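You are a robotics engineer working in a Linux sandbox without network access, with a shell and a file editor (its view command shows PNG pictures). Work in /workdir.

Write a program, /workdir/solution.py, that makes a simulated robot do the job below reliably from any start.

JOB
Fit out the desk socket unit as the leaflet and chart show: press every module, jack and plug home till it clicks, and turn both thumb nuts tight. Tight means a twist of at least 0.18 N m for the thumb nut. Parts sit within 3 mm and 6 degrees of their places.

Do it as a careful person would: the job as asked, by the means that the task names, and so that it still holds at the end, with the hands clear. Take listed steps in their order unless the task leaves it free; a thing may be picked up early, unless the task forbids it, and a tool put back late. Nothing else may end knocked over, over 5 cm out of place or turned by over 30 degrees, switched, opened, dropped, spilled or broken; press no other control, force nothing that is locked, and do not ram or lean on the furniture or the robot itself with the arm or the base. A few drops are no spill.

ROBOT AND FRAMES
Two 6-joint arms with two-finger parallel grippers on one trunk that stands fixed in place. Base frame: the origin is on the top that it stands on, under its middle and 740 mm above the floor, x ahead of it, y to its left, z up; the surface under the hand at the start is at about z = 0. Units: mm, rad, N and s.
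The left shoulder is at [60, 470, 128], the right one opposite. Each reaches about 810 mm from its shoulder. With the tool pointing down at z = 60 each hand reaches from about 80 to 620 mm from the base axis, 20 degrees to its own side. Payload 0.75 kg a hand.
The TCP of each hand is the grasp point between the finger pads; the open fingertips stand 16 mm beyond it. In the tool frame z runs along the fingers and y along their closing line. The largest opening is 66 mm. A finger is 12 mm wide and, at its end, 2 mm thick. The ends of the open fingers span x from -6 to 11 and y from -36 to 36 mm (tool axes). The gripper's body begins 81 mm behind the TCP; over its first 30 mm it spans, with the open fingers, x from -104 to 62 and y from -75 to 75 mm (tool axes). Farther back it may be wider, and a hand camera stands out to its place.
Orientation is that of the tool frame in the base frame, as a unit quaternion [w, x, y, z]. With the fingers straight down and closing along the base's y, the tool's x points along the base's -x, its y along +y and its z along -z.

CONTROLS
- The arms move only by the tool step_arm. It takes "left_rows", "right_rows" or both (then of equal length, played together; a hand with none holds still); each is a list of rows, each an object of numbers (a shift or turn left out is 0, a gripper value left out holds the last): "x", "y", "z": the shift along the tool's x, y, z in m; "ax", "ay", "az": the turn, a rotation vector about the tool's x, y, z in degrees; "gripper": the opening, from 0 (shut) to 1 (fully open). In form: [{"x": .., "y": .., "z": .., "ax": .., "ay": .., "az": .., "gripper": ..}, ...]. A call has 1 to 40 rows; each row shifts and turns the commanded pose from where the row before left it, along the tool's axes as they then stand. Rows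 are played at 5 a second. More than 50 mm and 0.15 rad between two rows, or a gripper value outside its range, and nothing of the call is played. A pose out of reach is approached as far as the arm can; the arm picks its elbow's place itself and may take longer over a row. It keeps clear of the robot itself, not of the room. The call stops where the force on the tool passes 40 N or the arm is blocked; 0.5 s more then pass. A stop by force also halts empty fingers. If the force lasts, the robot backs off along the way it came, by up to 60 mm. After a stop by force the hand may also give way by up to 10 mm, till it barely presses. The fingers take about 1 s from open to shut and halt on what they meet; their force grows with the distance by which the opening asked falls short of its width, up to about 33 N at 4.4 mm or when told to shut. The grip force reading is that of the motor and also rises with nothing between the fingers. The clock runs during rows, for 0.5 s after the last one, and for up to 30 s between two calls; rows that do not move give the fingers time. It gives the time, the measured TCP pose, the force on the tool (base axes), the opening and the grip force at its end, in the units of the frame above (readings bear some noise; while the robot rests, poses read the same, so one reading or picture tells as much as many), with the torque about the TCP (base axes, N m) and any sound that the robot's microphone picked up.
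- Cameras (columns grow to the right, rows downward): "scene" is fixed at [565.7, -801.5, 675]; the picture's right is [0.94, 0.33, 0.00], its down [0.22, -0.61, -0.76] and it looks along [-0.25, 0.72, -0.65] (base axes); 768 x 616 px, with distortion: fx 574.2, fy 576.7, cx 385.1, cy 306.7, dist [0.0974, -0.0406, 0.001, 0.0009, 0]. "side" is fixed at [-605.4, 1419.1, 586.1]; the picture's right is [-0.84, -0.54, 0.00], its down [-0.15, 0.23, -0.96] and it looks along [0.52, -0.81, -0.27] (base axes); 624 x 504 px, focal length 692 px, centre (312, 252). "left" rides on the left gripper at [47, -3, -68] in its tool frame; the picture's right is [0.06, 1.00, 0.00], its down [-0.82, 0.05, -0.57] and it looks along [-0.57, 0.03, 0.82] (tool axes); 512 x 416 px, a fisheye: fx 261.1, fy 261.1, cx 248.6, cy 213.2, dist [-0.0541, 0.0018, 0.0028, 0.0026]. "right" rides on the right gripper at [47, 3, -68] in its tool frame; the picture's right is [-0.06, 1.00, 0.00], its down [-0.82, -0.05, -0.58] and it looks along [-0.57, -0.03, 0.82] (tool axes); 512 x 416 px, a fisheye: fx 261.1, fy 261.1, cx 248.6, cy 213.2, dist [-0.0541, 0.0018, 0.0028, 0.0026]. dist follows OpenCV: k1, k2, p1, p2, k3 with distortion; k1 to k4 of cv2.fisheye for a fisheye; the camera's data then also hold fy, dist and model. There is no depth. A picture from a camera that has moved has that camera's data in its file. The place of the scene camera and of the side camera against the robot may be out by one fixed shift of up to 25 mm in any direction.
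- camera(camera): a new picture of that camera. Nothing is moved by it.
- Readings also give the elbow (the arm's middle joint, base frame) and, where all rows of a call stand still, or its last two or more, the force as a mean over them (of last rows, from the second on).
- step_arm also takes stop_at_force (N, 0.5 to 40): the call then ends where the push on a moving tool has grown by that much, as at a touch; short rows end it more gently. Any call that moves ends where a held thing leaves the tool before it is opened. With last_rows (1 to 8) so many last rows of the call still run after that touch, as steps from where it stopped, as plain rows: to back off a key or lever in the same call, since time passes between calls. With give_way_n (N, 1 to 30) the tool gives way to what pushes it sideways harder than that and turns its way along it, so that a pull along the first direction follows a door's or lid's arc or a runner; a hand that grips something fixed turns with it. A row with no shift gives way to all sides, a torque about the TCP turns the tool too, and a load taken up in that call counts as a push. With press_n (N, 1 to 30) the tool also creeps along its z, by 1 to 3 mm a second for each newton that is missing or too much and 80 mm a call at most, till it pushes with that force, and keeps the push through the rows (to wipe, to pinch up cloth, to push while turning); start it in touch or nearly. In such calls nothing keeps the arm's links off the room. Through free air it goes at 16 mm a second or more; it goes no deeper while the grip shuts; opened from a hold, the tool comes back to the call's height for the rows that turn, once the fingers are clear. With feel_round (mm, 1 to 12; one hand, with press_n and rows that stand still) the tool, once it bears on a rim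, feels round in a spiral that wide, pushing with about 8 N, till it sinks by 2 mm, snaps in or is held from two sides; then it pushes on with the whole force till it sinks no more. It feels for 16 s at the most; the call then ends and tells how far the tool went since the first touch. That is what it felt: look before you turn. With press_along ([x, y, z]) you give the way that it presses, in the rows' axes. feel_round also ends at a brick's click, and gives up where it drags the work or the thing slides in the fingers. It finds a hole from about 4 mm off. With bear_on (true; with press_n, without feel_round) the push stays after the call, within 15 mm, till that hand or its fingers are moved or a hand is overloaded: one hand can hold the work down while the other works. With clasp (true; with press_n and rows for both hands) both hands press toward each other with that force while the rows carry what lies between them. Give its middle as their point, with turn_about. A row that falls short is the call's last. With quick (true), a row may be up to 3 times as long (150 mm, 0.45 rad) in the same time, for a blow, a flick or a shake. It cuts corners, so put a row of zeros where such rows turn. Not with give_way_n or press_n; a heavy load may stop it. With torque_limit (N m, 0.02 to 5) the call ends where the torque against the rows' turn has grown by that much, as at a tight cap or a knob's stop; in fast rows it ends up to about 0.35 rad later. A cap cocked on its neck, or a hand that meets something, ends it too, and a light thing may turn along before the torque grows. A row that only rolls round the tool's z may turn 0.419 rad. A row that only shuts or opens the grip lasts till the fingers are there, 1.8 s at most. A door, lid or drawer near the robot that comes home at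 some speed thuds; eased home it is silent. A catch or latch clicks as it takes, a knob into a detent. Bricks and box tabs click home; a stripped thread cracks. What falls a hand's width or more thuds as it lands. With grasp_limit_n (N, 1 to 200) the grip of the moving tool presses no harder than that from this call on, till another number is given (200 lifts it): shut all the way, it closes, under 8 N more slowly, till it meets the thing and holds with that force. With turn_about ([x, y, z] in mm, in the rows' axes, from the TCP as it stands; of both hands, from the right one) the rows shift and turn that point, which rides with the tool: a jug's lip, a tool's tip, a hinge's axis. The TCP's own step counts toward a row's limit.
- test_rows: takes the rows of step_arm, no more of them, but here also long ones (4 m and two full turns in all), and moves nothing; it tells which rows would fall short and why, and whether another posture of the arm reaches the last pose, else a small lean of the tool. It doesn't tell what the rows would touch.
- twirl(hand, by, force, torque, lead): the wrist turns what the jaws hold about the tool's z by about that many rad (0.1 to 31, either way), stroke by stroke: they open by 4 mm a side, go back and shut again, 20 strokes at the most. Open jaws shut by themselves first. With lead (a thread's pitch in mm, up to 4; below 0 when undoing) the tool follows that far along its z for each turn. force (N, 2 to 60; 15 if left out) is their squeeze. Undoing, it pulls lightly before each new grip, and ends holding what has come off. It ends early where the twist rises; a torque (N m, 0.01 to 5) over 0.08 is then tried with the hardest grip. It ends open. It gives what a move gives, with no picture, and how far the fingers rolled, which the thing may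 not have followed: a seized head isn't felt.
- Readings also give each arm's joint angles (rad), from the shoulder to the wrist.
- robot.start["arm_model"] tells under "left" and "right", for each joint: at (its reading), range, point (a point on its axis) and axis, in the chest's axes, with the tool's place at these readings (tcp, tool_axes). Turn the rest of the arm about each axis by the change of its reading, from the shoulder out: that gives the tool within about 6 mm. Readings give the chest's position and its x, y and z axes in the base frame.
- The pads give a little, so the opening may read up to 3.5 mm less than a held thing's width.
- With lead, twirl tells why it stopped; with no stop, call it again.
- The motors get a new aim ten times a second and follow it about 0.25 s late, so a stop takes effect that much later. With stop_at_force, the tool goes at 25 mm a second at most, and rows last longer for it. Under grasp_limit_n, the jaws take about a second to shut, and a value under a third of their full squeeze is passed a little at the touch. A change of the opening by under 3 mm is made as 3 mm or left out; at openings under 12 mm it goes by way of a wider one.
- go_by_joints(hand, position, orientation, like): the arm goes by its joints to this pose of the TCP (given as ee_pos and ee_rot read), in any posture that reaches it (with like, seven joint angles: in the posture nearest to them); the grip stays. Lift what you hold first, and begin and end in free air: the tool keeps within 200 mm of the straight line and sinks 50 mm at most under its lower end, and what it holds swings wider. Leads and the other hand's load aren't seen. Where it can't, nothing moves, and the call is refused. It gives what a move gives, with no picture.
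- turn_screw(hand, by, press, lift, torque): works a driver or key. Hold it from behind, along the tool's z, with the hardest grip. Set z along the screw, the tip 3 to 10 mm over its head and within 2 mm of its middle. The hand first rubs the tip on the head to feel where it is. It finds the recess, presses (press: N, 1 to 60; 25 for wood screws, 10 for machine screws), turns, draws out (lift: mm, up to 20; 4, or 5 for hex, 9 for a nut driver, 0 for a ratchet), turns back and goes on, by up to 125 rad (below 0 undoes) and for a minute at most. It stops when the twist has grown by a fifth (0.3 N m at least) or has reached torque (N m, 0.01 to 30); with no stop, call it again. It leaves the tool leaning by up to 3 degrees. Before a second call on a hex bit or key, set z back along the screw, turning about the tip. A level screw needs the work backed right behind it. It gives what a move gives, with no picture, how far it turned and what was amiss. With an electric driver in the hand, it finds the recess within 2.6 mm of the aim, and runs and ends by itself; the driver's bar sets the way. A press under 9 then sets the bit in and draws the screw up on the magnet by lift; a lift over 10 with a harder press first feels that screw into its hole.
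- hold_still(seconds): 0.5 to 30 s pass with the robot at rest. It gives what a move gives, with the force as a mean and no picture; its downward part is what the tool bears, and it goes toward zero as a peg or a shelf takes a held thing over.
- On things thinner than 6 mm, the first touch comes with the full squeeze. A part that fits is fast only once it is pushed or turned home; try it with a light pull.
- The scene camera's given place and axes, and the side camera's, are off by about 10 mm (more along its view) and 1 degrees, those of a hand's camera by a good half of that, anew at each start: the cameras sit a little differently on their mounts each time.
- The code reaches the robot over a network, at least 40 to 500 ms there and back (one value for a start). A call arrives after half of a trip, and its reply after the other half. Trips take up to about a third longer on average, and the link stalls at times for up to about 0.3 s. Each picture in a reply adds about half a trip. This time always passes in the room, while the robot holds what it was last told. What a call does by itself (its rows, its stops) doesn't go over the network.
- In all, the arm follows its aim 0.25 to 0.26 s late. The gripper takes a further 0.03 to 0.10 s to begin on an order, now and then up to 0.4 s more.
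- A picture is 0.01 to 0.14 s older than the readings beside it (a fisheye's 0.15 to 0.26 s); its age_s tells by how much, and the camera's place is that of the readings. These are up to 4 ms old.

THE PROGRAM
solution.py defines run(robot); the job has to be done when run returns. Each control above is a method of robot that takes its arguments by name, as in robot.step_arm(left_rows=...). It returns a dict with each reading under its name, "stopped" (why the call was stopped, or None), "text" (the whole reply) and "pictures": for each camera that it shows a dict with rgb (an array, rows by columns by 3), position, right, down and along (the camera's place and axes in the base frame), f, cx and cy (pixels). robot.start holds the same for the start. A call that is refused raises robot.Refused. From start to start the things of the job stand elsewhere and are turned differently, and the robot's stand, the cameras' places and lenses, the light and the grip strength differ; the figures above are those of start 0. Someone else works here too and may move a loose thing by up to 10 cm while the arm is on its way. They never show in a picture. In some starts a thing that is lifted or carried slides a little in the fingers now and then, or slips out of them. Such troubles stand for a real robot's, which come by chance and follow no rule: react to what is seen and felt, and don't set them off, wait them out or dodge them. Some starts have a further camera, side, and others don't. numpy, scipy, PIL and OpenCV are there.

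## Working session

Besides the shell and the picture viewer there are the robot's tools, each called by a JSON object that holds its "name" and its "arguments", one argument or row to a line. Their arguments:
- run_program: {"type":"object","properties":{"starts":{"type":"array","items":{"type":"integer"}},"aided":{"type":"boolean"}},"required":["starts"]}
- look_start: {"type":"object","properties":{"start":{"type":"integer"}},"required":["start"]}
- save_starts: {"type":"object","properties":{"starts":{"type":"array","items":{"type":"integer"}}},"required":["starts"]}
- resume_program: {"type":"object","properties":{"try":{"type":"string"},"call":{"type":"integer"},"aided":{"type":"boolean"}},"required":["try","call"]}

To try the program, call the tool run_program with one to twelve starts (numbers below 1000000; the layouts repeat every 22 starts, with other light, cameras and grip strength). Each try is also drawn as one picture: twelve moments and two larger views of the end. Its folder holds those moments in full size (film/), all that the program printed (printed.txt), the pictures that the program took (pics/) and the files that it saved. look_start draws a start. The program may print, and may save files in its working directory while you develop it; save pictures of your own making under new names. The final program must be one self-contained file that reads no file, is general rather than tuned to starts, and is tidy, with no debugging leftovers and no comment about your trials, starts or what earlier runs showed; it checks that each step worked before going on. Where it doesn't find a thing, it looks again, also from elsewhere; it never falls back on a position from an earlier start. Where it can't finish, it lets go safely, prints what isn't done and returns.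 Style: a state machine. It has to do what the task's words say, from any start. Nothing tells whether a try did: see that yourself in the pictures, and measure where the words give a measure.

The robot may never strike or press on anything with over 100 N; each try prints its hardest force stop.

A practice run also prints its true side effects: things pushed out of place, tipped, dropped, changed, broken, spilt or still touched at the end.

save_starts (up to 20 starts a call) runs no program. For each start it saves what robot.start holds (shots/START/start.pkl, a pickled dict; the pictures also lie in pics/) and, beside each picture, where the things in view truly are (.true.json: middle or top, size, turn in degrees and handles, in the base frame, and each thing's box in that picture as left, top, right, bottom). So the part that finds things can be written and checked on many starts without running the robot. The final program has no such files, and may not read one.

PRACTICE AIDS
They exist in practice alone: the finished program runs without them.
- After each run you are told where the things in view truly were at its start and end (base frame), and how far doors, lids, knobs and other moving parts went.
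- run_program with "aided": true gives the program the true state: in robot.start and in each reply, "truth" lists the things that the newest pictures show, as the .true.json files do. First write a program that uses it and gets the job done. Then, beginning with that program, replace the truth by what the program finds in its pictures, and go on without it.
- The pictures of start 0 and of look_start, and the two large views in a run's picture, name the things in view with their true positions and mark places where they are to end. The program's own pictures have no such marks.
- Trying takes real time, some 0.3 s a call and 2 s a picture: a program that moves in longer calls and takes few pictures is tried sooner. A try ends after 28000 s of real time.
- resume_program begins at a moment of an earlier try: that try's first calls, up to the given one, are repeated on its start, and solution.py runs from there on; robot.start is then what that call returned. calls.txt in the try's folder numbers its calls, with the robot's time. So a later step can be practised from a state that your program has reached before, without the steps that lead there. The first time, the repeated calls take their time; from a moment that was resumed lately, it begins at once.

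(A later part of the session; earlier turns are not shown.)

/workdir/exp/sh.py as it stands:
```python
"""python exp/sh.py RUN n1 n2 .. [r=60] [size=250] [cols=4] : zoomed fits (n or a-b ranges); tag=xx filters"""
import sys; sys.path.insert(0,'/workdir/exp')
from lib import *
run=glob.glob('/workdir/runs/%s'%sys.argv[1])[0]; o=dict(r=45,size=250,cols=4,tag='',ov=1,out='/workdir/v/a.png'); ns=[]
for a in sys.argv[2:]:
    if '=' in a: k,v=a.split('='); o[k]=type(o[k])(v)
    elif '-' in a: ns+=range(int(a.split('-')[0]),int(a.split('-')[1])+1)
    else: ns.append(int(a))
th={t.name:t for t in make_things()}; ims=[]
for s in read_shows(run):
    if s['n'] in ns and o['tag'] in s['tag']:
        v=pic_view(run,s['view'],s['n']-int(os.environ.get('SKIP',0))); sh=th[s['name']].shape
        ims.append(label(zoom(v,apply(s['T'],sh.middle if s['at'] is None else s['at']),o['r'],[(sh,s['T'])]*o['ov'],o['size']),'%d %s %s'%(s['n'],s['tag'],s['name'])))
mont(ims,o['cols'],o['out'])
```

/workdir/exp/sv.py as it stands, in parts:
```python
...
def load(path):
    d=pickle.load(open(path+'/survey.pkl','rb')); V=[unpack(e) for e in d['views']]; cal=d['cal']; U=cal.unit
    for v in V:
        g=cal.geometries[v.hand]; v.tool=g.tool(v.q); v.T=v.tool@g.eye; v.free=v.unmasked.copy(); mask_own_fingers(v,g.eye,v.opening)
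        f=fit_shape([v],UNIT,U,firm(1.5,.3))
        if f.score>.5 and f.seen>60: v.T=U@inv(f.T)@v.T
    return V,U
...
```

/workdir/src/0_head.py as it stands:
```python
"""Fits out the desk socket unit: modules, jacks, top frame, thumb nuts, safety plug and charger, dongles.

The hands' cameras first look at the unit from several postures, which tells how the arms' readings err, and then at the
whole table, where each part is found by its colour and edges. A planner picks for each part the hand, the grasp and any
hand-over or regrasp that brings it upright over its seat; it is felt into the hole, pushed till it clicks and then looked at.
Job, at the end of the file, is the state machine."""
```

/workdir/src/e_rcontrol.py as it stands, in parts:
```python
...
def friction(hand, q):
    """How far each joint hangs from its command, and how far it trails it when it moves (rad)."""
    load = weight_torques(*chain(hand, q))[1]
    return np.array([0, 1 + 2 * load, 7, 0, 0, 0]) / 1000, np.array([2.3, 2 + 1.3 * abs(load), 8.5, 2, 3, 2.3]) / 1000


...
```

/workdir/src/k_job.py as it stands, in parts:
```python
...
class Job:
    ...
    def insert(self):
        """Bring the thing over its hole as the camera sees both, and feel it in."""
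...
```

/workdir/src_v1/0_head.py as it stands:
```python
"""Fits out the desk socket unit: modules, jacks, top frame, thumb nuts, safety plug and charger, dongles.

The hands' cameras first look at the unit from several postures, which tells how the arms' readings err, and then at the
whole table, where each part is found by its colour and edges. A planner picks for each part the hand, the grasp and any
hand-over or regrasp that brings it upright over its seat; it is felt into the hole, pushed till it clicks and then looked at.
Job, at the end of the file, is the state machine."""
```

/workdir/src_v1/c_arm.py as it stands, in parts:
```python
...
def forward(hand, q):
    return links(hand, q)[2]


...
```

{"name": "run_program", "arguments": {
  "starts": [0,3,8],
  "aided": true
}}

```text
start 0: the program ran to its end; ended at 919 s after 338 calls; force stops 0; side effects: none; picture: runs/028_start0/film.png
truly, at the start (base frame, mm): top frame middle [445.0, -15.0, 17.0], turned -90.0 degrees; switch module middle [444.0, -270.0, 24.0], turned -92.0 degrees; socket module middle [434.0, 233.0, 21.0], turned 162.0 degrees; socket module middle [464.0, -457.0, 21.0], turned 51.0 degrees; charging module middle [73.0, 151.0, 21.0], turned -139.0 degrees; jack carrier middle [453.0, -371.0, 21.0], turned -135.0 degrees; jack carrier middle [415.0, 333.0, 21.0], turned 125.0 degrees; blank module middle [104.0, 253.0, 21.0], turned -152.0 degrees; network jack middle [339.0, 371.0, 9.0], turned 66.0 degrees; video jack middle [292.0, 197.0, 9.0], turned 101.0 degrees; network jack middle [198.0, 174.0, 9.0], turned 64.0 degrees; audio jack middle [142.0, -95.0, 9.0], turned -145.0 degrees; memory stick middle [235.0, 5.0, 40.0], turned -90.0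 degrees; receiver dongle middle [283.0, -248.0, 4.0], turned 116.0 degrees; video dongle middle [235.0, -95.0, 50.0], turned -90.0 degrees; phone charger middle [322.0, -352.0, 12.0], turned 32.0 degrees
truly, at the end (base frame, mm): top frame middle [345.0, -14.0, 43.0], turned -90.0 degrees; switch module middle [444.0, -270.0, 24.0], turned -92.0 degrees; socket module middle [434.0, 233.0, 21.0], turned 162.0 degrees; socket module middle [464.0, -457.0, 21.0], turned 51.0 degrees; charging module middle [73.0, 151.0, 21.0], turned -139.0 degrees; jack carrier middle [453.0, -371.0, 21.0], turned -135.0 degrees; jack carrier middle [415.0, 333.0, 21.0], turned 125.0 degrees; blank module middle [104.0, 253.0, 21.0], turned -152.0 degrees; network jack middle [339.0, 371.0, 9.0], turned 66.0 degrees; video jack middle [292.0, 197.0, 9.0], turned 101.0 degrees; network jack middle [198.0, 174.0, 9.0], turned 64.0 degrees; audio jack middle [142.0, -95.0, 9.0], turned -145.0 degrees; memory stick middle [235.0, 5.0, 40.0], turned -90.0 degrees; receiver dongle middle [283.0, -248.0, 4.0], turned 116.0 degrees; video dongle middle [235.0, -95.0, 50.0], turned -90.0 degrees; phone charger middle [322.0, -352.0, 12.0], turned 32.0 degrees
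stopped by dev

start 3: the program ran to its end; ended at 641 s after 274 calls; force stops 0; side effects: none; picture: runs/028_start3/film.png
truly, at the start (base frame, mm): top frame middle [445.0, -65.0, 17.0], turned -90.0 degrees; switch module middle [369.0, -565.0, 24.0], turned -47.0 degrees; socket module middle [465.0, 399.0, 21.0], turned 112.0 degrees; socket module middle [307.0, -375.0, 21.0], turned 132.0 degrees; charging module middle [260.0, 279.0, 21.0], turned -81.0 degrees; jack carrier middle [77.0, -275.0, 21.0], turned -177.0 degrees; jack carrier middle [357.0, 282.0, 21.0], turned -20.0 degrees; blank module middle [391.0, 399.0, 21.0], turned 88.0 degrees; network jack middle [308.0, 189.0, 9.0], turned 78.0 degrees; video jack middle [136.0, -102.0, 9.0], turned 175.0 degrees; network jack middle [482.0, 193.0, 9.0], turned 168.0 degrees; audio jack middle [418.0, 200.0, 9.0], turned -78.0 degrees; memory stick middle [235.0, -45.0, 40.0], turned -90.0 degrees; receiver dongle middle [158.0, 216.0, 4.0], turned -26.0 degrees; video dongle middle [235.0, -145.0, 50.0], turned -90.0 degrees; phone charger middle [292.0, 26.0, 12.0], turned -7.0 degrees
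truly, at the end (base frame, mm): top frame middle [345.0, -66.0, 43.0], turned -90.0 degrees; switch module middle [369.0, -565.0, 24.0], turned -47.0 degrees; socket module middle [465.0, 399.0, 21.0], turned 112.0 degrees; socket module middle [307.0, -375.0, 21.0], turned 132.0 degrees; charging module middle [260.0, 279.0, 21.0], turned -81.0 degrees; jack carrier middle [77.0, -275.0, 21.0], turned -177.0 degrees; jack carrier middle [357.0, 282.0, 21.0], turned -20.0 degrees; blank module middle [391.0, 399.0, 21.0], turned 88.0 degrees; network jack middle [308.0, 189.0, 9.0], turned 78.0 degrees; video jack middle [136.0, -102.0, 9.0], turned 175.0 degrees; network jack middle [482.0, 193.0, 9.0], turned 168.0 degrees; audio jack middle [418.0, 200.0, 9.0], turned -78.0 degrees; memory stick middle [235.0, -45.0, 40.0], turned -90.0 degrees; receiver dongle middle [158.0, 216.0, 4.0], turned -26.0 degrees; video dongle middle [235.0, -145.0, 50.0], turned -90.0 degrees; phone charger middle [292.0, 26.0, 12.0], turned -7.0 degrees
stopped by dev

start 8: the program ran to its end; ended at 471 s after 168 calls; force stops 0; side effects: none; picture: runs/028_start8/film.png
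truly, at the start (base frame, mm): top frame middle [445.0, -15.0, 17.0], turned -90.0 degrees; switch module middle [275.0, -157.0, 24.0], turned 1.0 degrees; socket module middle [345.0, 360.0, 21.0], turned 113.0 degrees; socket module middle [249.0, -357.0, 21.0], turned 165.0 degrees; charging module middle [153.0, 53.0, 21.0], turned 88.0 degrees; jack carrier middle [225.0, -442.0, 21.0], turned 94.0 degrees; jack carrier middle [123.0, 205.0, 21.0], turned 145.0 degrees; blank module middle [191.0, 339.0, 21.0], turned 161.0 degrees; network jack middle [283.0, -3.0, 9.0], turned 32.0 degrees; video jack middle [133.0, -32.0, 9.0], turned -136.0 degrees; network jack middle [334.0, 251.0, 9.0], turned 94.0 degrees; audio jack middle [205.0, 274.0, 9.0], turned -113.0 degrees; memory stick middle [235.0, 5.0, 40.0], turned -90.0 degrees; receiver dongle middle [132.0, -314.0, 4.0], turned 138.0 degrees; video dongle middle [235.0, -95.0, 50.0], turned -90.0 degrees; phone charger middle [321.0, -397.0, 12.0], turned -173.0 degrees
truly, at the end (base frame, mm): top frame middle [499.0, -16.0, 11.0], turned -88.0 degrees; switch module middle [275.0, -157.0, 24.0], turned 1.0 degrees; socket module middle [345.0, 360.0, 21.0], turned 113.0 degrees; socket module middle [249.0, -357.0, 21.0], turned 165.0 degrees; charging module middle [153.0, 53.0, 21.0], turned 88.0 degrees; jack carrier middle [225.0, -442.0, 21.0], turned 94.0 degrees; jack carrier middle [123.0, 205.0, 21.0], turned 145.0 degrees; blank module middle [191.0, 339.0, 21.0], turned 161.0 degrees; network jack middle [283.0, -3.0, 9.0], turned 32.0 degrees; video jack middle [133.0, -32.0, 9.0], turned -136.0 degrees; network jack middle [334.0, 251.0, 9.0], turned 94.0 degrees; audio jack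 middle [205.0, 274.0, 9.0], turned -113.0 degrees; memory stick middle [235.0, 5.0, 40.0], turned -90.0 degrees; receiver dongle middle [132.0, -314.0, 4.0], turned 138.0 degrees; video dongle middle [235.0, -95.0, 50.0], turned -90.0 degrees; phone charger middle [321.0, -397.0, 12.0], turned -173.0 degrees
stopped by dev
```

```bash
cd /workdir; cat > lg <<'EOF'
#!/bin/bash
# lg RUN from to : compact log
grep -v "  off " /workdir/runs/$1*/log.txt | awk -v a=${2:-0} -v b=${3:-99999} '$1+0>=a && $1+0<=b' | grep -v -E "${4:-APPROACH|CHOOSE|DECIDE|reached|TAKE |place 0|host 0| cal }" | sed 's/the \(left\|right\) tool went since the first touch://; s/stopped in row [0-9]* (\(left\|right\) hand)://; s/it sank and bears again, or is held from two sides/sank/' | awk '{$2="";$3="";print}' | cut -c1-${W:-130}
EOF
chmod +x lg; ./lg 028_start0 60 | head -120
```

```text
62   board 0.80
62   board 0.73
62   unit [345.9 -11.1 0.0] ()
62   seek 30 ()
62   TAKE_FRAME top frame
64   frame 0.65 162.5 [-0.5 0.1 -0.3 -0.2 0.0 -0.2]
66   frame 0.70 -162.5 [-0.2 0.5 -0.2 0.1 0.1 -0.0]
69   TROUBLE the fingers did not shut on the frame
69   RECOVER top frame
72   TAKE_FRAME top frame
74   frame 0.30 162.5 [1.7 -3.4 2.3 -0.3 0.0 0.1]
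74   SEEK top frame
84   TAKE_FRAME top frame
86   frame 0.73 162.5 [0.1 0.3 -0.4 -0.0 0.0 -0.2]
88   frame 0.73 -162.5 [0.0 0.1 -0.4 0.0 -0.1 -0.0]
90   SET_FRAME top frame
93   frame 0.47 [-2.5 3.0 34.8]
94   frame 0.54 [-0.3 2.7 37.0]
96   TEXT [0.9, 0.7, -20.5] | sank
96   felt [0.7 0.2 3.8] [-1.4 0.2 27.2]
97   TEXT [0.4, 0.2, -1.9]
97   felt [0.8 1.1 3.3] [1.4 0.6 -2.1]
98   TEXT [0.0, 0.7, -2.2]
98   felt [1.4 1.3 -2.0] [1.4 0.6 -2.2]
99   pressed [1.3 1.3 -2.0] [1.4 0.6 -2.2]
106   frame heights (-0.45, -0.77)
106   pick 4.0 right site 8.5 24.7 open 40.7 tilt 15 skew 0 [123.5 -138.4 7.4]
109   lying 0.81 0.64 [-0.2 -0.1 0.0 0.0 0.0 -0.3]
109   pick 3.8 right site 8.5 24.7 open 40.7 tilt 15 skew 0 [123.3 -138.5 7.5]
111   lying 0.83 0.69 [-0.3 -0.0 0.0 0.0 0.1 3.3]
113   shut 24.5 24.7 [0.3 -0.8 -0.5]
115   load 0.83 0.66 [-0.7 -0.1 0.7] [-0.2 -1.2 0.0] 24.5
115   next 3.3 right tilt 14
115   SET_DOWN left thumb nut
115   down at [280.0 0.0 6.9] [0.0 0.0 1.0]
117   load 0.84 0.66 [-0.8 -0.1 0.8] [0.0 -1.5 -0.0] 24.5
119   down [-1.2 -0.6 1.7] [-2.8 -2.8 -0.7]
122   pick 0.1 left site 8.5 24.7 open 40.7 tilt 0 skew 0 [278.8 -0.6 6.9]
125   lying 0.81 0.61 [2.8 0.3 0.1 0.0 0.0 3.6]
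125   pick 0.5 left site 8.5 24.7 open 40.7 tilt 0 skew 0 [281.6 -0.4 7.0]
128   lying 0.70 0.47 [-1.3 -1.2 0.1 0.0 0.1 -0.6]
130   shut 24.5 24.7 [0.8 -1.4 -1.0]
132   load 0.74 0.45 [0.0 -0.2 -1.4] [0.3 -0.3 0.0] 24.5
132   next 0.0 left tilt 0
132   INSERT left thumb nut
135   load 0.86 0.72 [0.4 0.1 1.7] [0.0 -0.6 -0.0] 24.5
139   over [-0.0 -0.4 2.4] [-0.7 0.7 0.0]
140   TEXT [-1.1, 0.7, -7.7] | sank
140   felt [-0.3 -0.5 0.8] [0.5 -0.7 -0.4]
141   load 0.84 0.68 [0.0 0.0 0.3] [0.1 0.5 -0.0] 24.5
141   in? [-0.3 -0.5 0.8 -0.1 -0.4 -0.0]
143   INSPECT left thumb nut
144   seated 0.83 0.65 [-0.4 -0.2 0.9 0.1 -0.2 0.0]
145   TIGHTEN left thumb nut
147   seated 0.82 0.63 [-0.3 -0.2 1.1 0.2 -0.5 -0.0]
154   stroke 25.2 10.4 [-0.4 -0.8 1.6] 2.78 0.01
155   turned 24.8 9.9 [0.7 -0.9 1.8] -2.71 0.05 [-0.7 -0.3 0.0]
159   stroke 25.6 9.8 [-0.1 -1.2 -0.3] 2.79 0.00
160   turned 25.2 9.5 [0.8 -0.8 0.0] -2.71 0.02 [-1.0 -0.3 -0.2]
163   stroke 25.2 10.3 [-0.3 -1.1 0.6] 2.80 0.05
164   turned 25.2 9.2 [0.5 -0.7 0.4] -2.70 0.05 [1.2 -1.0 0.5]
168   stroke 25.2 9.7 [-0.3 -0.9 1.2] 2.79 0.01
169   turned 24.8 9.8 [0.5 -0.7 1.0] -2.69 0.05 [0.4 -0.5 0.4]
172   stroke 25.6 9.7 [-0.1 -1.4 1.1] 2.81 0.02
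173   turned 25.6 9.6 [0.8 -0.8 0.8] -2.68 -0.02 [-0.3 -0.6 0.6]
177   stroke 24.8 10.1 [0.1 -1.4 0.9] 2.79 0.01
178   turned 24.8 10.1 [0.9 -0.7 0.3] -2.70 0.07 [-1.3 -0.3 -0.1]
181   stroke 25.6 10.0 [-0.3 -1.0 0.5] 2.80 -0.02
182   TEXT the torque grew by the amount asked
182   turned 24.8 9.8 [1.1 -0.6 0.4] -2.50 -0.15 [1.7 -0.9 0.3]
185   stroke 24.5 33.4 [-0.2 -1.1 0.3] 2.80 -0.01
186   TEXT the torque grew by the amount asked
186   turned 24.1 33.6 [-0.6 -0.8 0.3] 2.55 -0.02 [-0.2 0.3 -0.4]
189   seated 0.80 0.56 [-0.3 -0.4 -5.8 -0.6 0.1 0.0]
189   PROBE
191   seated 0.78 0.55 [-0.2 -0.1 -5.5 0.0 0.1 -0.0]
192   limit 0.15
196   stroke 24.8 32.7 [-0.1 -1.1 0.8] 2.38 -0.03
197   TEXT the torque grew by the amount asked
197   turned 24.8 32.9 [-0.1 -1.1 0.7] 2.35 -0.16 [-0.2 -0.7 1.2]
198   held -0.060 2.354
198   limit 0.20
200   stroke 24.8 33.0 [-0.1 -1.1 0.8] 2.36 -0.01
201   TEXT the torque grew by the amount asked
201   turned 24.8 33.2 [-0.1 -1.0 0.8] 2.34 -0.06 [0.1 0.9 0.8]
202   held -0.090 2.347
202   limit 0.25
204   stroke 24.8 33.1 [-0.1 -1.1 0.7] 2.35 -0.02
205   TEXT the torque grew by the amount asked
205   turned 24.1 33.1 [-0.3 -0.4 0.7] 1.98 -0.01 [0.2 0.2 0.2]
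206   held -0.020 1.985
206   limit 0.25
208   stroke 24.1 33.2 [-0.4 -0.5 0.7] 1.99 0.00
209   TEXT the torque grew by the amount asked
209   turned 24.1 33.1 [-0.3 -0.6 0.7] 1.96 -0.14 [1.7 -0.3 -0.5]
210   held -0.070 1.961
213   seated 0.78 0.52 [-0.2 -0.0 -5.7 -0.3 -0.6 -0.1]
213   pick 1.9 right site 8.5 24.7 open 40.7 tilt 15 skew 0 [158.9 -359.1 7.5]
216   lying 0.84 0.57 [-0.1 0.2 0.0 -0.0 -0.0 3.3]
216   pick 1.7 right site 8.5 24.7 open 40.7 tilt 15 skew 0 [158.8 -358.9 7.5]
218   lying 0.83 0.59 [0.0 0.0 0.0 -0.0 0.0 -1.2]
220   shut 24.5 24.7 [0.9 1.5 3.4]
222   load 0.82 0.74 [1.6 -0.0 -2.4] [0.1 0.4 0.0] 24.5
222   next 0.4 right tilt 15
222   INSERT right thumb nut
225   load 0.73 0.56 [0.3 0.1 -0.1] [-0.1 1.0 -0.0] 24.5
226   over [-0.8 0.3 1.8] [-0.7 -0.7 0.0]
227   TEXT [-0.5, -0.7, -1.4]
227   felt [-1.2 0.2 1.6] [2.4 6.7 2.8]
228   load 0.70 0.55 [0.3 0.2 -1.3] [0.2 1.0 0.1] 24.5
228   in? [-1.3 0.3 2.8 1.9 0.0 -0.9]
230   INSPECT right thumb nut
231   seated 0.88 0.78 [-0.7 -0.9 0.7 0.7 -0.5 0.0]
232   TIGHTEN right thumb nut
234   seated 0.76 0.63 [-0.4 -0.1 -0.3 0.1 -1.0 -0.0]
242   stroke 25.2 9.8 [0.6 -0.3 0.6] -2.79 0.02
243   turned 24.8 9.7 [0.1 0.2 0.6] 2.71 0.01 [0.1 -0.8 0.0]
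246   stroke 25.6 10.1 [-0.1 -0.2 0.6] -2.80 -0.01
247   turned 25.6 9.5 [-0.1 0.4 0.8] 2.69 0.04 [-0.7 -0.4 -0.1]
250   stroke 24.8 9.6 [0.6 0.1 1.0] -2.79 0.00
```

```bash
cd /workdir; ./lg 028_start0 250 | grep -v " stroke" | cut -c1-90| tail -42; echo ======; ./lg 028_start3 60 | grep -v -E " stroke|pick|lying|load|shut|next" | cut -c1-90 | sed 's/the torque grew by the amount asked/TQ/'| head -110
```

```text
273   TEXT the torque grew by the amount asked
273   turned 24.8 9.4 [6.2 0.9 2.2] -2.56 -0.17 [6.2 5.0 0.3]
279   TEXT the torque grew by the amount asked
279   turned 24.1 32.7 [0.4 -0.2 -0.6] -2.49 -0.10 [-1.2 0.8 1.1]
282   seated 0.73 0.65 [-0.8 -0.3 -5.8 0.0 0.1 0.0]
282   PROBE
284   seated 0.53 0.61 [0.1 -0.1 -5.3 0.1 0.3 0.0]
284   TROUBLE it is not in its seat
284   RECOVER right thumb nut
286   SEEK right thumb nut
286   seek 0 ((right thumb nut, 0.00, None))
288   seek 1 ((right thumb nut, 0.00, None))
290   seek 2 ((right thumb nut, 0.79, [348.0 -197.0 57.0]))
290   TIGHTEN right thumb nut
292   seated 0.83 0.62 [-0.1 -0.5 -5.9 1.0 -0.7 -0.0]
301   TEXT the torque grew by the amount asked
301   turned 24.8 8.7 [2.4 -2.1 0.8] -1.87 -0.06 [2.5 0.7 -0.6]
306   TEXT the torque grew by the amount asked
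306   turned 24.5 33.4 [-0.8 -0.6 -0.7] -1.85 -0.08 [0.4 0.8 0.6]
309   seated 0.85 0.70 [0.3 0.2 -6.0 -0.4 0.4 -0.0]
309   PROBE
311   seated 0.85 0.67 [0.2 0.0 -5.1 0.1 0.5 -0.1]
312   limit 0.25
315   TEXT the torque grew by the amount asked
315   turned 24.5 32.8 [-1.0 0.2 1.1] -1.77 -0.12 [0.9 1.4 0.8]
316   held -0.090 -1.774
316   limit 0.32
319   TEXT the torque grew by the amount asked
319   turned 24.8 32.8 [-1.3 0.3 1.0] -1.75 -0.13 [-0.2 0.6 1.2]
320   held -0.050 -1.750
320   limit 0.40
324   TEXT the torque grew by the amount asked
324   turned 24.5 32.9 [-1.1 1.9 -0.4] -1.23 -0.03 [-0.2 -0.1 -0.4]
325   held -0.040 -1.237
325   limit 0.50
329   turned 24.8 33.0 [-0.7 -3.0 -0.1] -0.50 0.14 [-5.2 -6.1 2.6]
330   held 0.150 -0.469
330   limit 0.70
334   turned 23.8 33.2 [-5.0 -2.5 -0.7] 0.28 0.40 [-5.9 -5.5 6.2]
335   held 0.290 0.290
338   seated 0.83 0.64 [-0.1 0.0 -5.8 -0.2 -0.6 -0.0]
338   END
======
63   board 0.55
63   board 0.67
63   unit [354.9 -61.1 0.0] ((safety plug, 0.67))
63   seek 30 ((safety plug, 0.81, [211.0 33.0 13.0]))
63   TAKE_FRAME top frame
65   frame 0.65 162.5 [-0.3 -0.3 -0.8 0.1 0.1 -0.2]
67   frame 0.66 -162.5 [0.0 0.4 -0.8 -0.0 0.0 -0.1]
69   SET_FRAME top frame
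72   frame 0.41 [-1.3 1.2 37.8]
73   frame 0.48 [-1.3 2.3 35.1]
75   TEXT [-1.3, 2.3, -21.8] | sank
75   felt [0.5 -0.4 2.0] [0.2 2.0 26.6]
76   TEXT [-2.8, -1.8, -24.2] | sank
76   felt [-1.3 -0.7 1.8] [-2.2 0.5 -5.5]
77   TEXT [-0.4, 0.0, -2.6]
77   felt [-1.0 -1.4 -4.3] [-2.1 0.7 -5.9]
78   pressed [-0.9 -1.1 -4.4] [-0.8 1.1 -6.7]
85   frame heights (1.48, 1.05)
94   INSERT left thumb nut
101   over [-0.2 -1.1 0.5] [-0.4 -0.9 0.0]
102   TEXT [-1.0, 0.0, -1.1]
102   felt [0.3 -0.3 1.0] [4.6 4.7 8.4]
103   in? [0.8 0.8 1.3 3.8 -0.8 -5.0]
105   INSPECT left thumb nut
106   seated 0.83 0.64 [0.2 0.3 1.6 0.3 0.0 0.0]
107   TIGHTEN left thumb nut
110   seated 0.84 0.65 [0.1 0.7 0.3 -0.4 0.2 0.0]
119   turned 25.4 10.1 [-0.1 -0.3 -0.8] -2.71 0.03 [-0.6 -0.5 0.0]
123   turned 24.6 11.2 [-0.2 -0.3 -0.8] -2.69 0.01 [-0.1 0.3 -0.6]
127   turned 24.6 10.7 [1.9 -1.0 -0.7] -2.70 0.01 [3.6 -4.6 -0.2]
131   turned 25.4 10.3 [0.5 -0.5 -1.0] -2.69 0.00 [1.3 -1.1 0.1]
135   turned 24.6 11.8 [0.1 -0.6 -1.2] -2.69 0.03 [0.5 -2.0 -0.7]
139   turned 24.6 10.6 [0.4 -0.9 -0.9] -2.69 0.04 [0.5 -0.3 -0.8]
143   TEXT TQ
143   turned 25.1 11.6 [0.7 -0.9 -0.9] -2.68 -0.03 [0.1 -1.0 -0.4]
149   TEXT TQ
149   turned 24.3 28.8 [-0.6 -2.2 0.4] 2.49 -0.08 [-0.1 1.0 -0.3]
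152   seated 0.83 0.63 [0.0 0.1 -5.4 0.6 0.7 -0.0]
152   PROBE
154   seated 0.81 0.59 [0.1 0.1 -5.2 0.8 0.3 0.0]
155   limit 0.15
158   TEXT TQ
158   turned 24.8 29.2 [-0.1 -0.4 -0.8] 2.37 -0.10 [0.2 1.0 -0.4]
159   held -0.070 2.379
159   limit 0.20
162   TEXT TQ
162   turned 24.8 29.2 [-0.1 -0.5 -0.8] 2.37 -0.12 [0.2 0.9 0.0]
163   held -0.080 2.379
163   limit 0.25
166   TEXT TQ
166   turned 24.3 29.2 [-0.2 -0.4 -0.6] 1.99 -0.02 [-0.5 0.3 -0.2]
167   held -0.020 1.992
167   limit 0.25
170   TEXT TQ
170   turned 24.3 28.9 [-0.3 -0.7 -0.6] 1.97 -0.08 [1.2 -1.3 -1.3]
171   held -0.060 1.970
174   seated 0.79 0.56 [0.2 0.1 -5.8 -0.3 0.2 -0.0]
184   INSERT right thumb nut
190   over [-0.9 -0.8 3.3] [-0.8 -0.6 0.0]
191   TEXT [-2.4, -1.4, -8.4] | sank
191   felt [-0.3 -0.4 -1.2] [-0.1 -0.3 2.3]
192   in? [0.5 -0.5 -2.4 -0.9 -0.9 0.0]
194   INSPECT right thumb nut
195   seated 0.83 0.65 [-0.5 -0.3 -0.5 -0.3 -1.0 -0.0]
196   TIGHTEN right thumb nut
198   seated 0.81 0.61 [-0.5 -0.3 -0.1 -0.6 -1.0 -0.1]
204   turned 24.6 9.7 [0.5 1.6 0.2] 2.70 0.02 [3.2 2.8 -0.2]
209   turned 24.6 10.9 [0.9 2.8 1.4] 2.70 0.03 [4.0 2.6 0.8]
214   turned 24.6 11.3 [0.7 2.2 0.2] 2.71 0.04 [1.4 1.4 0.4]
218   turned 25.4 10.2 [0.4 1.6 0.1] 2.69 0.04 [-1.9 -0.6 0.4]
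222   turned 24.6 10.3 [0.4 1.7 0.2] 2.70 0.06 [1.8 1.5 0.3]
226   turned 24.6 11.0 [1.1 3.1 0.4] 2.70 0.05 [2.3 2.7 0.9]
231   turned 24.6 11.1 [1.0 3.1 0.9] 2.70 0.05 [3.2 2.3 0.4]
236   TEXT TQ
236   turned 24.8 10.5 [-0.9 -0.7 0.4] -0.81 -0.05 [-1.8 -0.9 2.6]
239   TEXT TQ
239   turned 24.3 29.0 [-1.0 -0.2 0.2] -0.68 -0.08 [0.3 0.2 1.9]
242   seated 0.82 0.60 [-0.7 0.5 -6.1 -0.1 -0.9 0.0]
242   PROBE
244   seated 0.80 0.57 [-0.1 0.3 -6.0 -0.2 -0.1 0.0]
245   limit 0.25
248   TEXT TQ
248   turned 24.3 29.1 [-0.4 -0.2 -0.0] -0.14 0.00 [-0.8 -1.7 2.6]
249   held -0.060 -0.139
249   limit 0.32
252   TEXT TQ
252   turned 24.6 29.0 [-0.3 -0.0 -0.2] -0.03 0.02 [0.2 -0.6 0.7]
253   held 0.010 -0.037
253   limit 0.40
256   turned 24.8 29.0 [-2.6 0.8 -0.4] 0.73 0.32 [-3.8 -2.6 2.3]
257   held 0.250 0.736
257   limit 0.50
262   turned 24.3 29.4 [1.6 -1.3 -0.7] 1.52 0.12 [-1.7 -3.5 0.7]
263   held 0.140 1.527
263   limit 0.70
270   turned 21.3 29.2 [1.9 9.8 1.7] 2.33 0.17 [10.2 11.1 -7.3]
271   held 0.160 2.329
274   seated 0.81 0.58 [-0.1 0.1 -6.8 -0.6 -0.3 -0.0]
274   FINISH None
274   END
```

```bash
cd /workdir; ./lg 028_start8 60 | cut -c1-110 | head -50; sed -n '67,69p' runs/028_start0/calls.txt; grep -E "^6[6-9] " runs/028_start0/log.txt; python exp/sh.py 028_start8 60-170 r=70 cols=5 size=200
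```

```text
62   board 0.75
62   board 0.57
62   unit [342.4 -12.5 0.0] ((switch, 0.63), (right thumb nut, 0.50))
62   seek 30 ((switch, 0.66, [273.0 -155.0 24.0]), (right thumb nut, 0.53, [160.0 -619.0 13.0]))
68   seek 32 ((switch, 0.71, [273.0 -155.0 24.0]), (right thumb nut, 0.51, [159.0 -617.0 13.0]))
68   seek 32 ((right thumb nut, 0.50, [159.0 -617.0 13.0]))
70   seek 33 ((right thumb nut, 0.00, None))
72   seek 34 ((right thumb nut, 0.00, None))
75   seek 35 ((right thumb nut, 0.00, None))
77   seek 36 ((right thumb nut, 0.00, None))
79   seek 37 ((right thumb nut, 0.00, None))
81   seek 38 ((right thumb nut, 0.00, None))
84   seek 39 ((right thumb nut, 0.00, None))
87   seek 40 ((right thumb nut, 0.00, None))
90   seek 41 ((right thumb nut, 0.00, None))
93   seek 42 ((right thumb nut, 0.00, None))
96   seek 43 ((right thumb nut, 0.52, [555.0 624.0 8.0]))
96   seek 43 ((right thumb nut, 0.53, [555.0 624.0 8.0]))
99   seek 44 ((right thumb nut, 0.58, [557.0 -618.0 13.0]))
99   seek 44 ((right thumb nut, 0.61, [557.0 -618.0 13.0]))
102   seek 45 ((right thumb nut, 0.61, [557.0 -618.0 13.0]))
105   seek 46 ((right thumb nut, 0.82, [190.0 -505.0 8.0]))
105   TAKE_FRAME top frame
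107   frame 0.68 162.5 [-0.2 -0.7 0.2 0.0 0.0 -0.1]
109   frame 0.68 -162.5 [-0.5 0.3 0.0 0.1 -0.1 0.0]
111   TEXT the held thing left the tool
111   TROUBLE the fingers were stopped: the held thing left the tool; the commanded pose is now the measured o
111   RECOVER top frame
114   TAKE_FRAME top frame
116   frame 0.27 162.5 [-3.0 -1.1 3.3 -0.5 -0.1 -0.1]
116   SEEK top frame
126   TAKE_FRAME top frame
128   frame 0.43 162.5 [-0.4 0.1 0.0 -0.3 -0.0 0.1]
130   frame 0.47 -162.5 [-0.3 0.5 -0.2 0.1 0.0 -0.1]
133   TROUBLE the fingers did not shut on the frame
133   RECOVER top frame
136   TAKE_FRAME top frame
138   frame 0.13 162.5 [7.4 0.7 -0.9 0.3 0.0 0.0]
138   SEEK top frame
148   TAKE_FRAME top frame
148   TROUBLE no clear way
148   RECOVER top frame
149   TAKE_FRAME top frame
149   TROUBLE no clear way
149   RECOVER top frame
150   TAKE_FRAME top frame
150   TROUBLE no clear way
150   RECOVER top frame
151   TAKE_FRAME top frame
151   TROUBLE no clear way
67 184.2 s step_arm
68 186.8 s step_arm
69 189.5 s step_arm
66 180 25   frame 0.70 -162.5 [-0.2 0.5 -0.2 0.1 0.1 -0.0]
67 184 25    off l [3.9 -5.5 8.2]
67 184 25    off r [2.2 2.2 6.4]
69 190 25 TROUBLE the fingers did not shut on the frame
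69 190 25 RECOVER top frame
```

```bash
cd /workdir; cat > exp/mv.py <<'EOF'
import sys; sys.path.insert(0,'/workdir/exp')
from lib import *
def read(run):
    out=[]; f=open(run+'/moves.pkl','rb')
    while True:
        try: e=pickle.load(f)
        except Exception: return out
        if 'way' in e:
            for m in out[::-1]:
                if m['hand']==e['hand']: m.update(e); break
        else: out.append(e)
if __name__=='__main__':
    for m in read(glob.glob('/workdir/runs/'+sys.argv[1])[0]):
        if m['hand']!=sys.argv[2] or not int(sys.argv[3])<=m['n']<=int(sys.argv[4]): continue
        if 'way' in m:
            w=m['way']; d=w[-1]-(w[-3] if len(w)>2 else m['q0']); hang,trail=friction(m['hand'],w[-1])
            print(m['n'],'S' if m['slow'] else 'T',''.join('+' if x>.0015 else '-' if x<-.0015 else '.' for x in d),'miss',((m['q1']-w[-1])*1000).round().astype(int),'q-c-hang',((m['q1']-m['cmds'][-1]-hang)*1000).round().astype(int),'z %.1f'%(forward(m['hand'],m['q1'])-forward(m['hand'],w[-1]))[2,3])
        elif 'press_n' in m['o'] or m['stopped']: print(m['n'],'REBASE')
EOF
python exp/mv.py 028_start0 left 0 146
```

```text
2 T ++-.-+ miss [ 5 -9 -8 -9  5  1] q-c-hang [ 5 -9 -8 -9  5  1] z 6.8
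4 T -++-.- miss [ 5 -7 -7 -6  7  0] q-c-hang [ 5 -7 -7 -6  7  0] z 5.4
6 T ++-++- miss [  5   7 -42 -10  17   4] q-c-hang [  5   7 -42 -10  17   4] z 8.6
8 T .-+--+ miss [  5   3 -17  -7   6   4] q-c-hang [  5   3 -17  -7   6   4] z 4.3
10 T ++-+++ miss [  6  -1 -19 -12   5   7] q-c-hang [  6  -1 -19 -12   5   7] z 6.9
12 T -+-++- miss [  4  -5 -28 -11  10   7] q-c-hang [  4  -5 -28 -11  10   7] z 11.2
14 T +-+--- miss [ 3 -3 -8 -9 -5 11] q-c-hang [ 3 -3 -8 -9 -5 11] z 3.7
16 T -+-+++ miss [  8 -11  -3 -11  -2   8] q-c-hang [  8 -11  -3 -11  -2   8] z 5.3
18 T -+--++ miss [  5 -12   1  -6  -4   5] q-c-hang [  5 -12   1  -6  -4   5] z 6.0
20 T -+++-- miss [  6 -14  -2   2   0   2] q-c-hang [  6 -14  -2   2   0   2] z 7.1
22 T -+++-- miss [  4 -12   2  15  -1  -2] q-c-hang [  4 -12   2  15  -1  -2] z 4.7
24 T --+++- miss [  0 -12   9  13  -3  -5] q-c-hang [  0 -12   9  13  -3  -5] z 0.8
26 T ++--.- miss [  4 -15  -2   0  -3   5] q-c-hang [  4 -15  -2   0  -3   5] z 4.7
28 T +-+-+- miss [  9   1  -9  -7 -12  10] q-c-hang [  9   1  -9  -7 -12  10] z 0.9
30 T ++-+-+ miss [  2 -13   1 -11  -8  -2] q-c-hang [  2 -13   1 -11  -8  -2] z 3.4
32 T --+-+- miss [ 4 -2  1  7 -7  0] q-c-hang [ 4 -2  1  7 -7  0] z 0.4
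63 T ++-.-- miss [  3   1 -26  -5   6   6] q-c-hang [  3   1 -26  -5   6   6] z 7.1
67 S .+++-- miss [  4   1 -31  -2  14   5] q-c-hang [  4   1 -31  -2  14   5] z 8.2
71 S .--.+. miss [ 0 -1 -1  2 -6  0] q-c-hang [  4   0 -26   0   6   3] z 1.0
73 T -++--. miss [ 2 -3  7  0  3  1] q-c-hang [  5  -3 -19   0  10   4] z -0.6
76 T +---+- miss [ 0 -2  6 -1 -1 -1] q-c-hang [  3  -2 -20  -1   6   2] z -0.7
78 T .+-+-+ miss [ 2 -1  3 -6  0  3] q-c-hang [  5  -1 -23  -6   7   6] z -0.7
80 T --+-+- miss [ -9  -4  21   7 -11  -8] q-c-hang [-5 -4 -5  7 -4 -4] z -5.4
85 T ++-++- miss [  0  10 -18   1   6   2] q-c-hang [  3  10 -44   1  13   5] z -0.4
89 S .++.-- miss [ 0 -1 -9  0  6  3] q-c-hang [  4  -1 -35   0  12   6] z 3.0
91 S ..-.++ miss [ 0  8 -7  4  1  0] q-c-hang [  4   7 -41   4  12   6] z -2.0
92 S +-+--+ miss [  2  -7  22  -4 -12  10] q-c-hang [  6  -1 -17  -1   0  16] z -3.4
95 S .+..-. miss [ 2 -1  0  0  1 -8] q-c-hang [  7  -1 -21   0   4   6] z 0.4
96 REBASE
98 REBASE
99 REBASE
101 S .--.+. miss [-48  26   9 -19  -6  11] q-c-hang [-48  10   2 -19  -6  11] z -13.9
104 S .--.+. miss [-5 -1  1 -4  5 -3] q-c-hang [-43   4   0 -19   0   6] z 0.1
107 T --++++ miss [-1 -9  2  4  6 -4] q-c-hang [-43  -5   2 -14   5   3] z 1.5
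124 T ++-.-+ miss [-4 -6 19  4 -4 -6] q-c-hang [-47  -2  19 -14  -5   0] z -2.4
126 T .++.-. miss [ 0 -2 14  2 -2  1] q-c-hang [-42   2  15 -16  -3   7] z -3.0
127 S .++.-. miss [ 0  0 12  1  0  4] q-c-hang [-42   4  13 -17  -1  10] z -3.3
129 S .+.+-- miss [-2  4 -4  0  1  0] q-c-hang [-44   8   6 -17   0   9] z -1.0
131 S .--.+. miss [ 0  2 -1  4  2 -2] q-c-hang [-44  10   6 -12   2   8] z -1.0
133 T --+.-+ miss [-2 -1 -4 -2  0 -1] q-c-hang [-46   8   2 -15   2   7] z 1.7
134 S .++.-. miss [-1 -8  4 -3 -3  0] q-c-hang [-45   1  10 -17  -1   8] z 2.2
136 S .+++-- miss [-2  0 -3  1  5 -4] q-c-hang [-47   3   6 -15   5   4] z 1.0
137 S +.+.-+ miss [ 1  0 -4 -6 -1  6] q-c-hang [-45   2   3 -21   2  11] z 1.1
138 S ..++.- miss [ 2  1 -1  2  2 -1] q-c-hang [-43   4   3 -18   4   9] z -0.2
139 S -..--. miss [ 0  1 -1  1 -3 -1] q-c-hang [-44   4   2 -17   1   8] z -0.0
140 REBASE
143 S .--.+. miss [ 1  4  2 -2 -1  4] q-c-hang [  1 -12  -5  -2  -1   4] z -2.1
145 S .--.+. miss [-1  3 -4  3  3 -2] q-c-hang [  0 -10  -9   1   3   1] z -0.2
146 T .+++-. miss [ 0 -4  7  1 -3  1] q-c-hang [  0 -14  -1   2  -1   3] z -0.4
```

```bash
cd /workdir; ls; wc -l src/*.py; cat build.py
```

```text
build.py
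exp
lg
old
pics
runs
shots
solution.py
src
src_v1
start0
util.py
v
     6 src/0_head.py
    98 src/a_geom.py
   401 src/b_vision.py
   153 src/c_arm.py
   213 src/d_things.py
    91 src/e_parts.py
   185 src/e_rcontrol.py
   115 src/f_room.py
   123 src/g_move.py
   242 src/h_find.py
   203 src/h_survey.py
   202 src/i_plan.py
   538 src/k_job.py
  2570 total
"""python build.py final|dev [resume] : writes solution.py"""
import sys,glob,re
mode=sys.argv[1]
if mode=='dev':
    extra=sys.argv[2] if len(sys.argv)>2 else ''
    open('solution.py','w').write("import sys; sys.path.insert(0,'/workdir/exp')\nimport dev\nfrom lib import *\ndef run(robot): dev.run(robot%s)\n"%(','+extra if extra else ''))
else:
    text=open('src/0_head.py').read()+''.join(open(f).read() for f in sorted(glob.glob('src/[a-y]_*.py')))
    text=''.join(l for l in text.splitlines(True) if not re.match(r'\s*(log|show)\(',l))
    compile(text,'solution.py','exec')
    open('solution.py','w').write(text); print(len(text.splitlines()),'lines')
```

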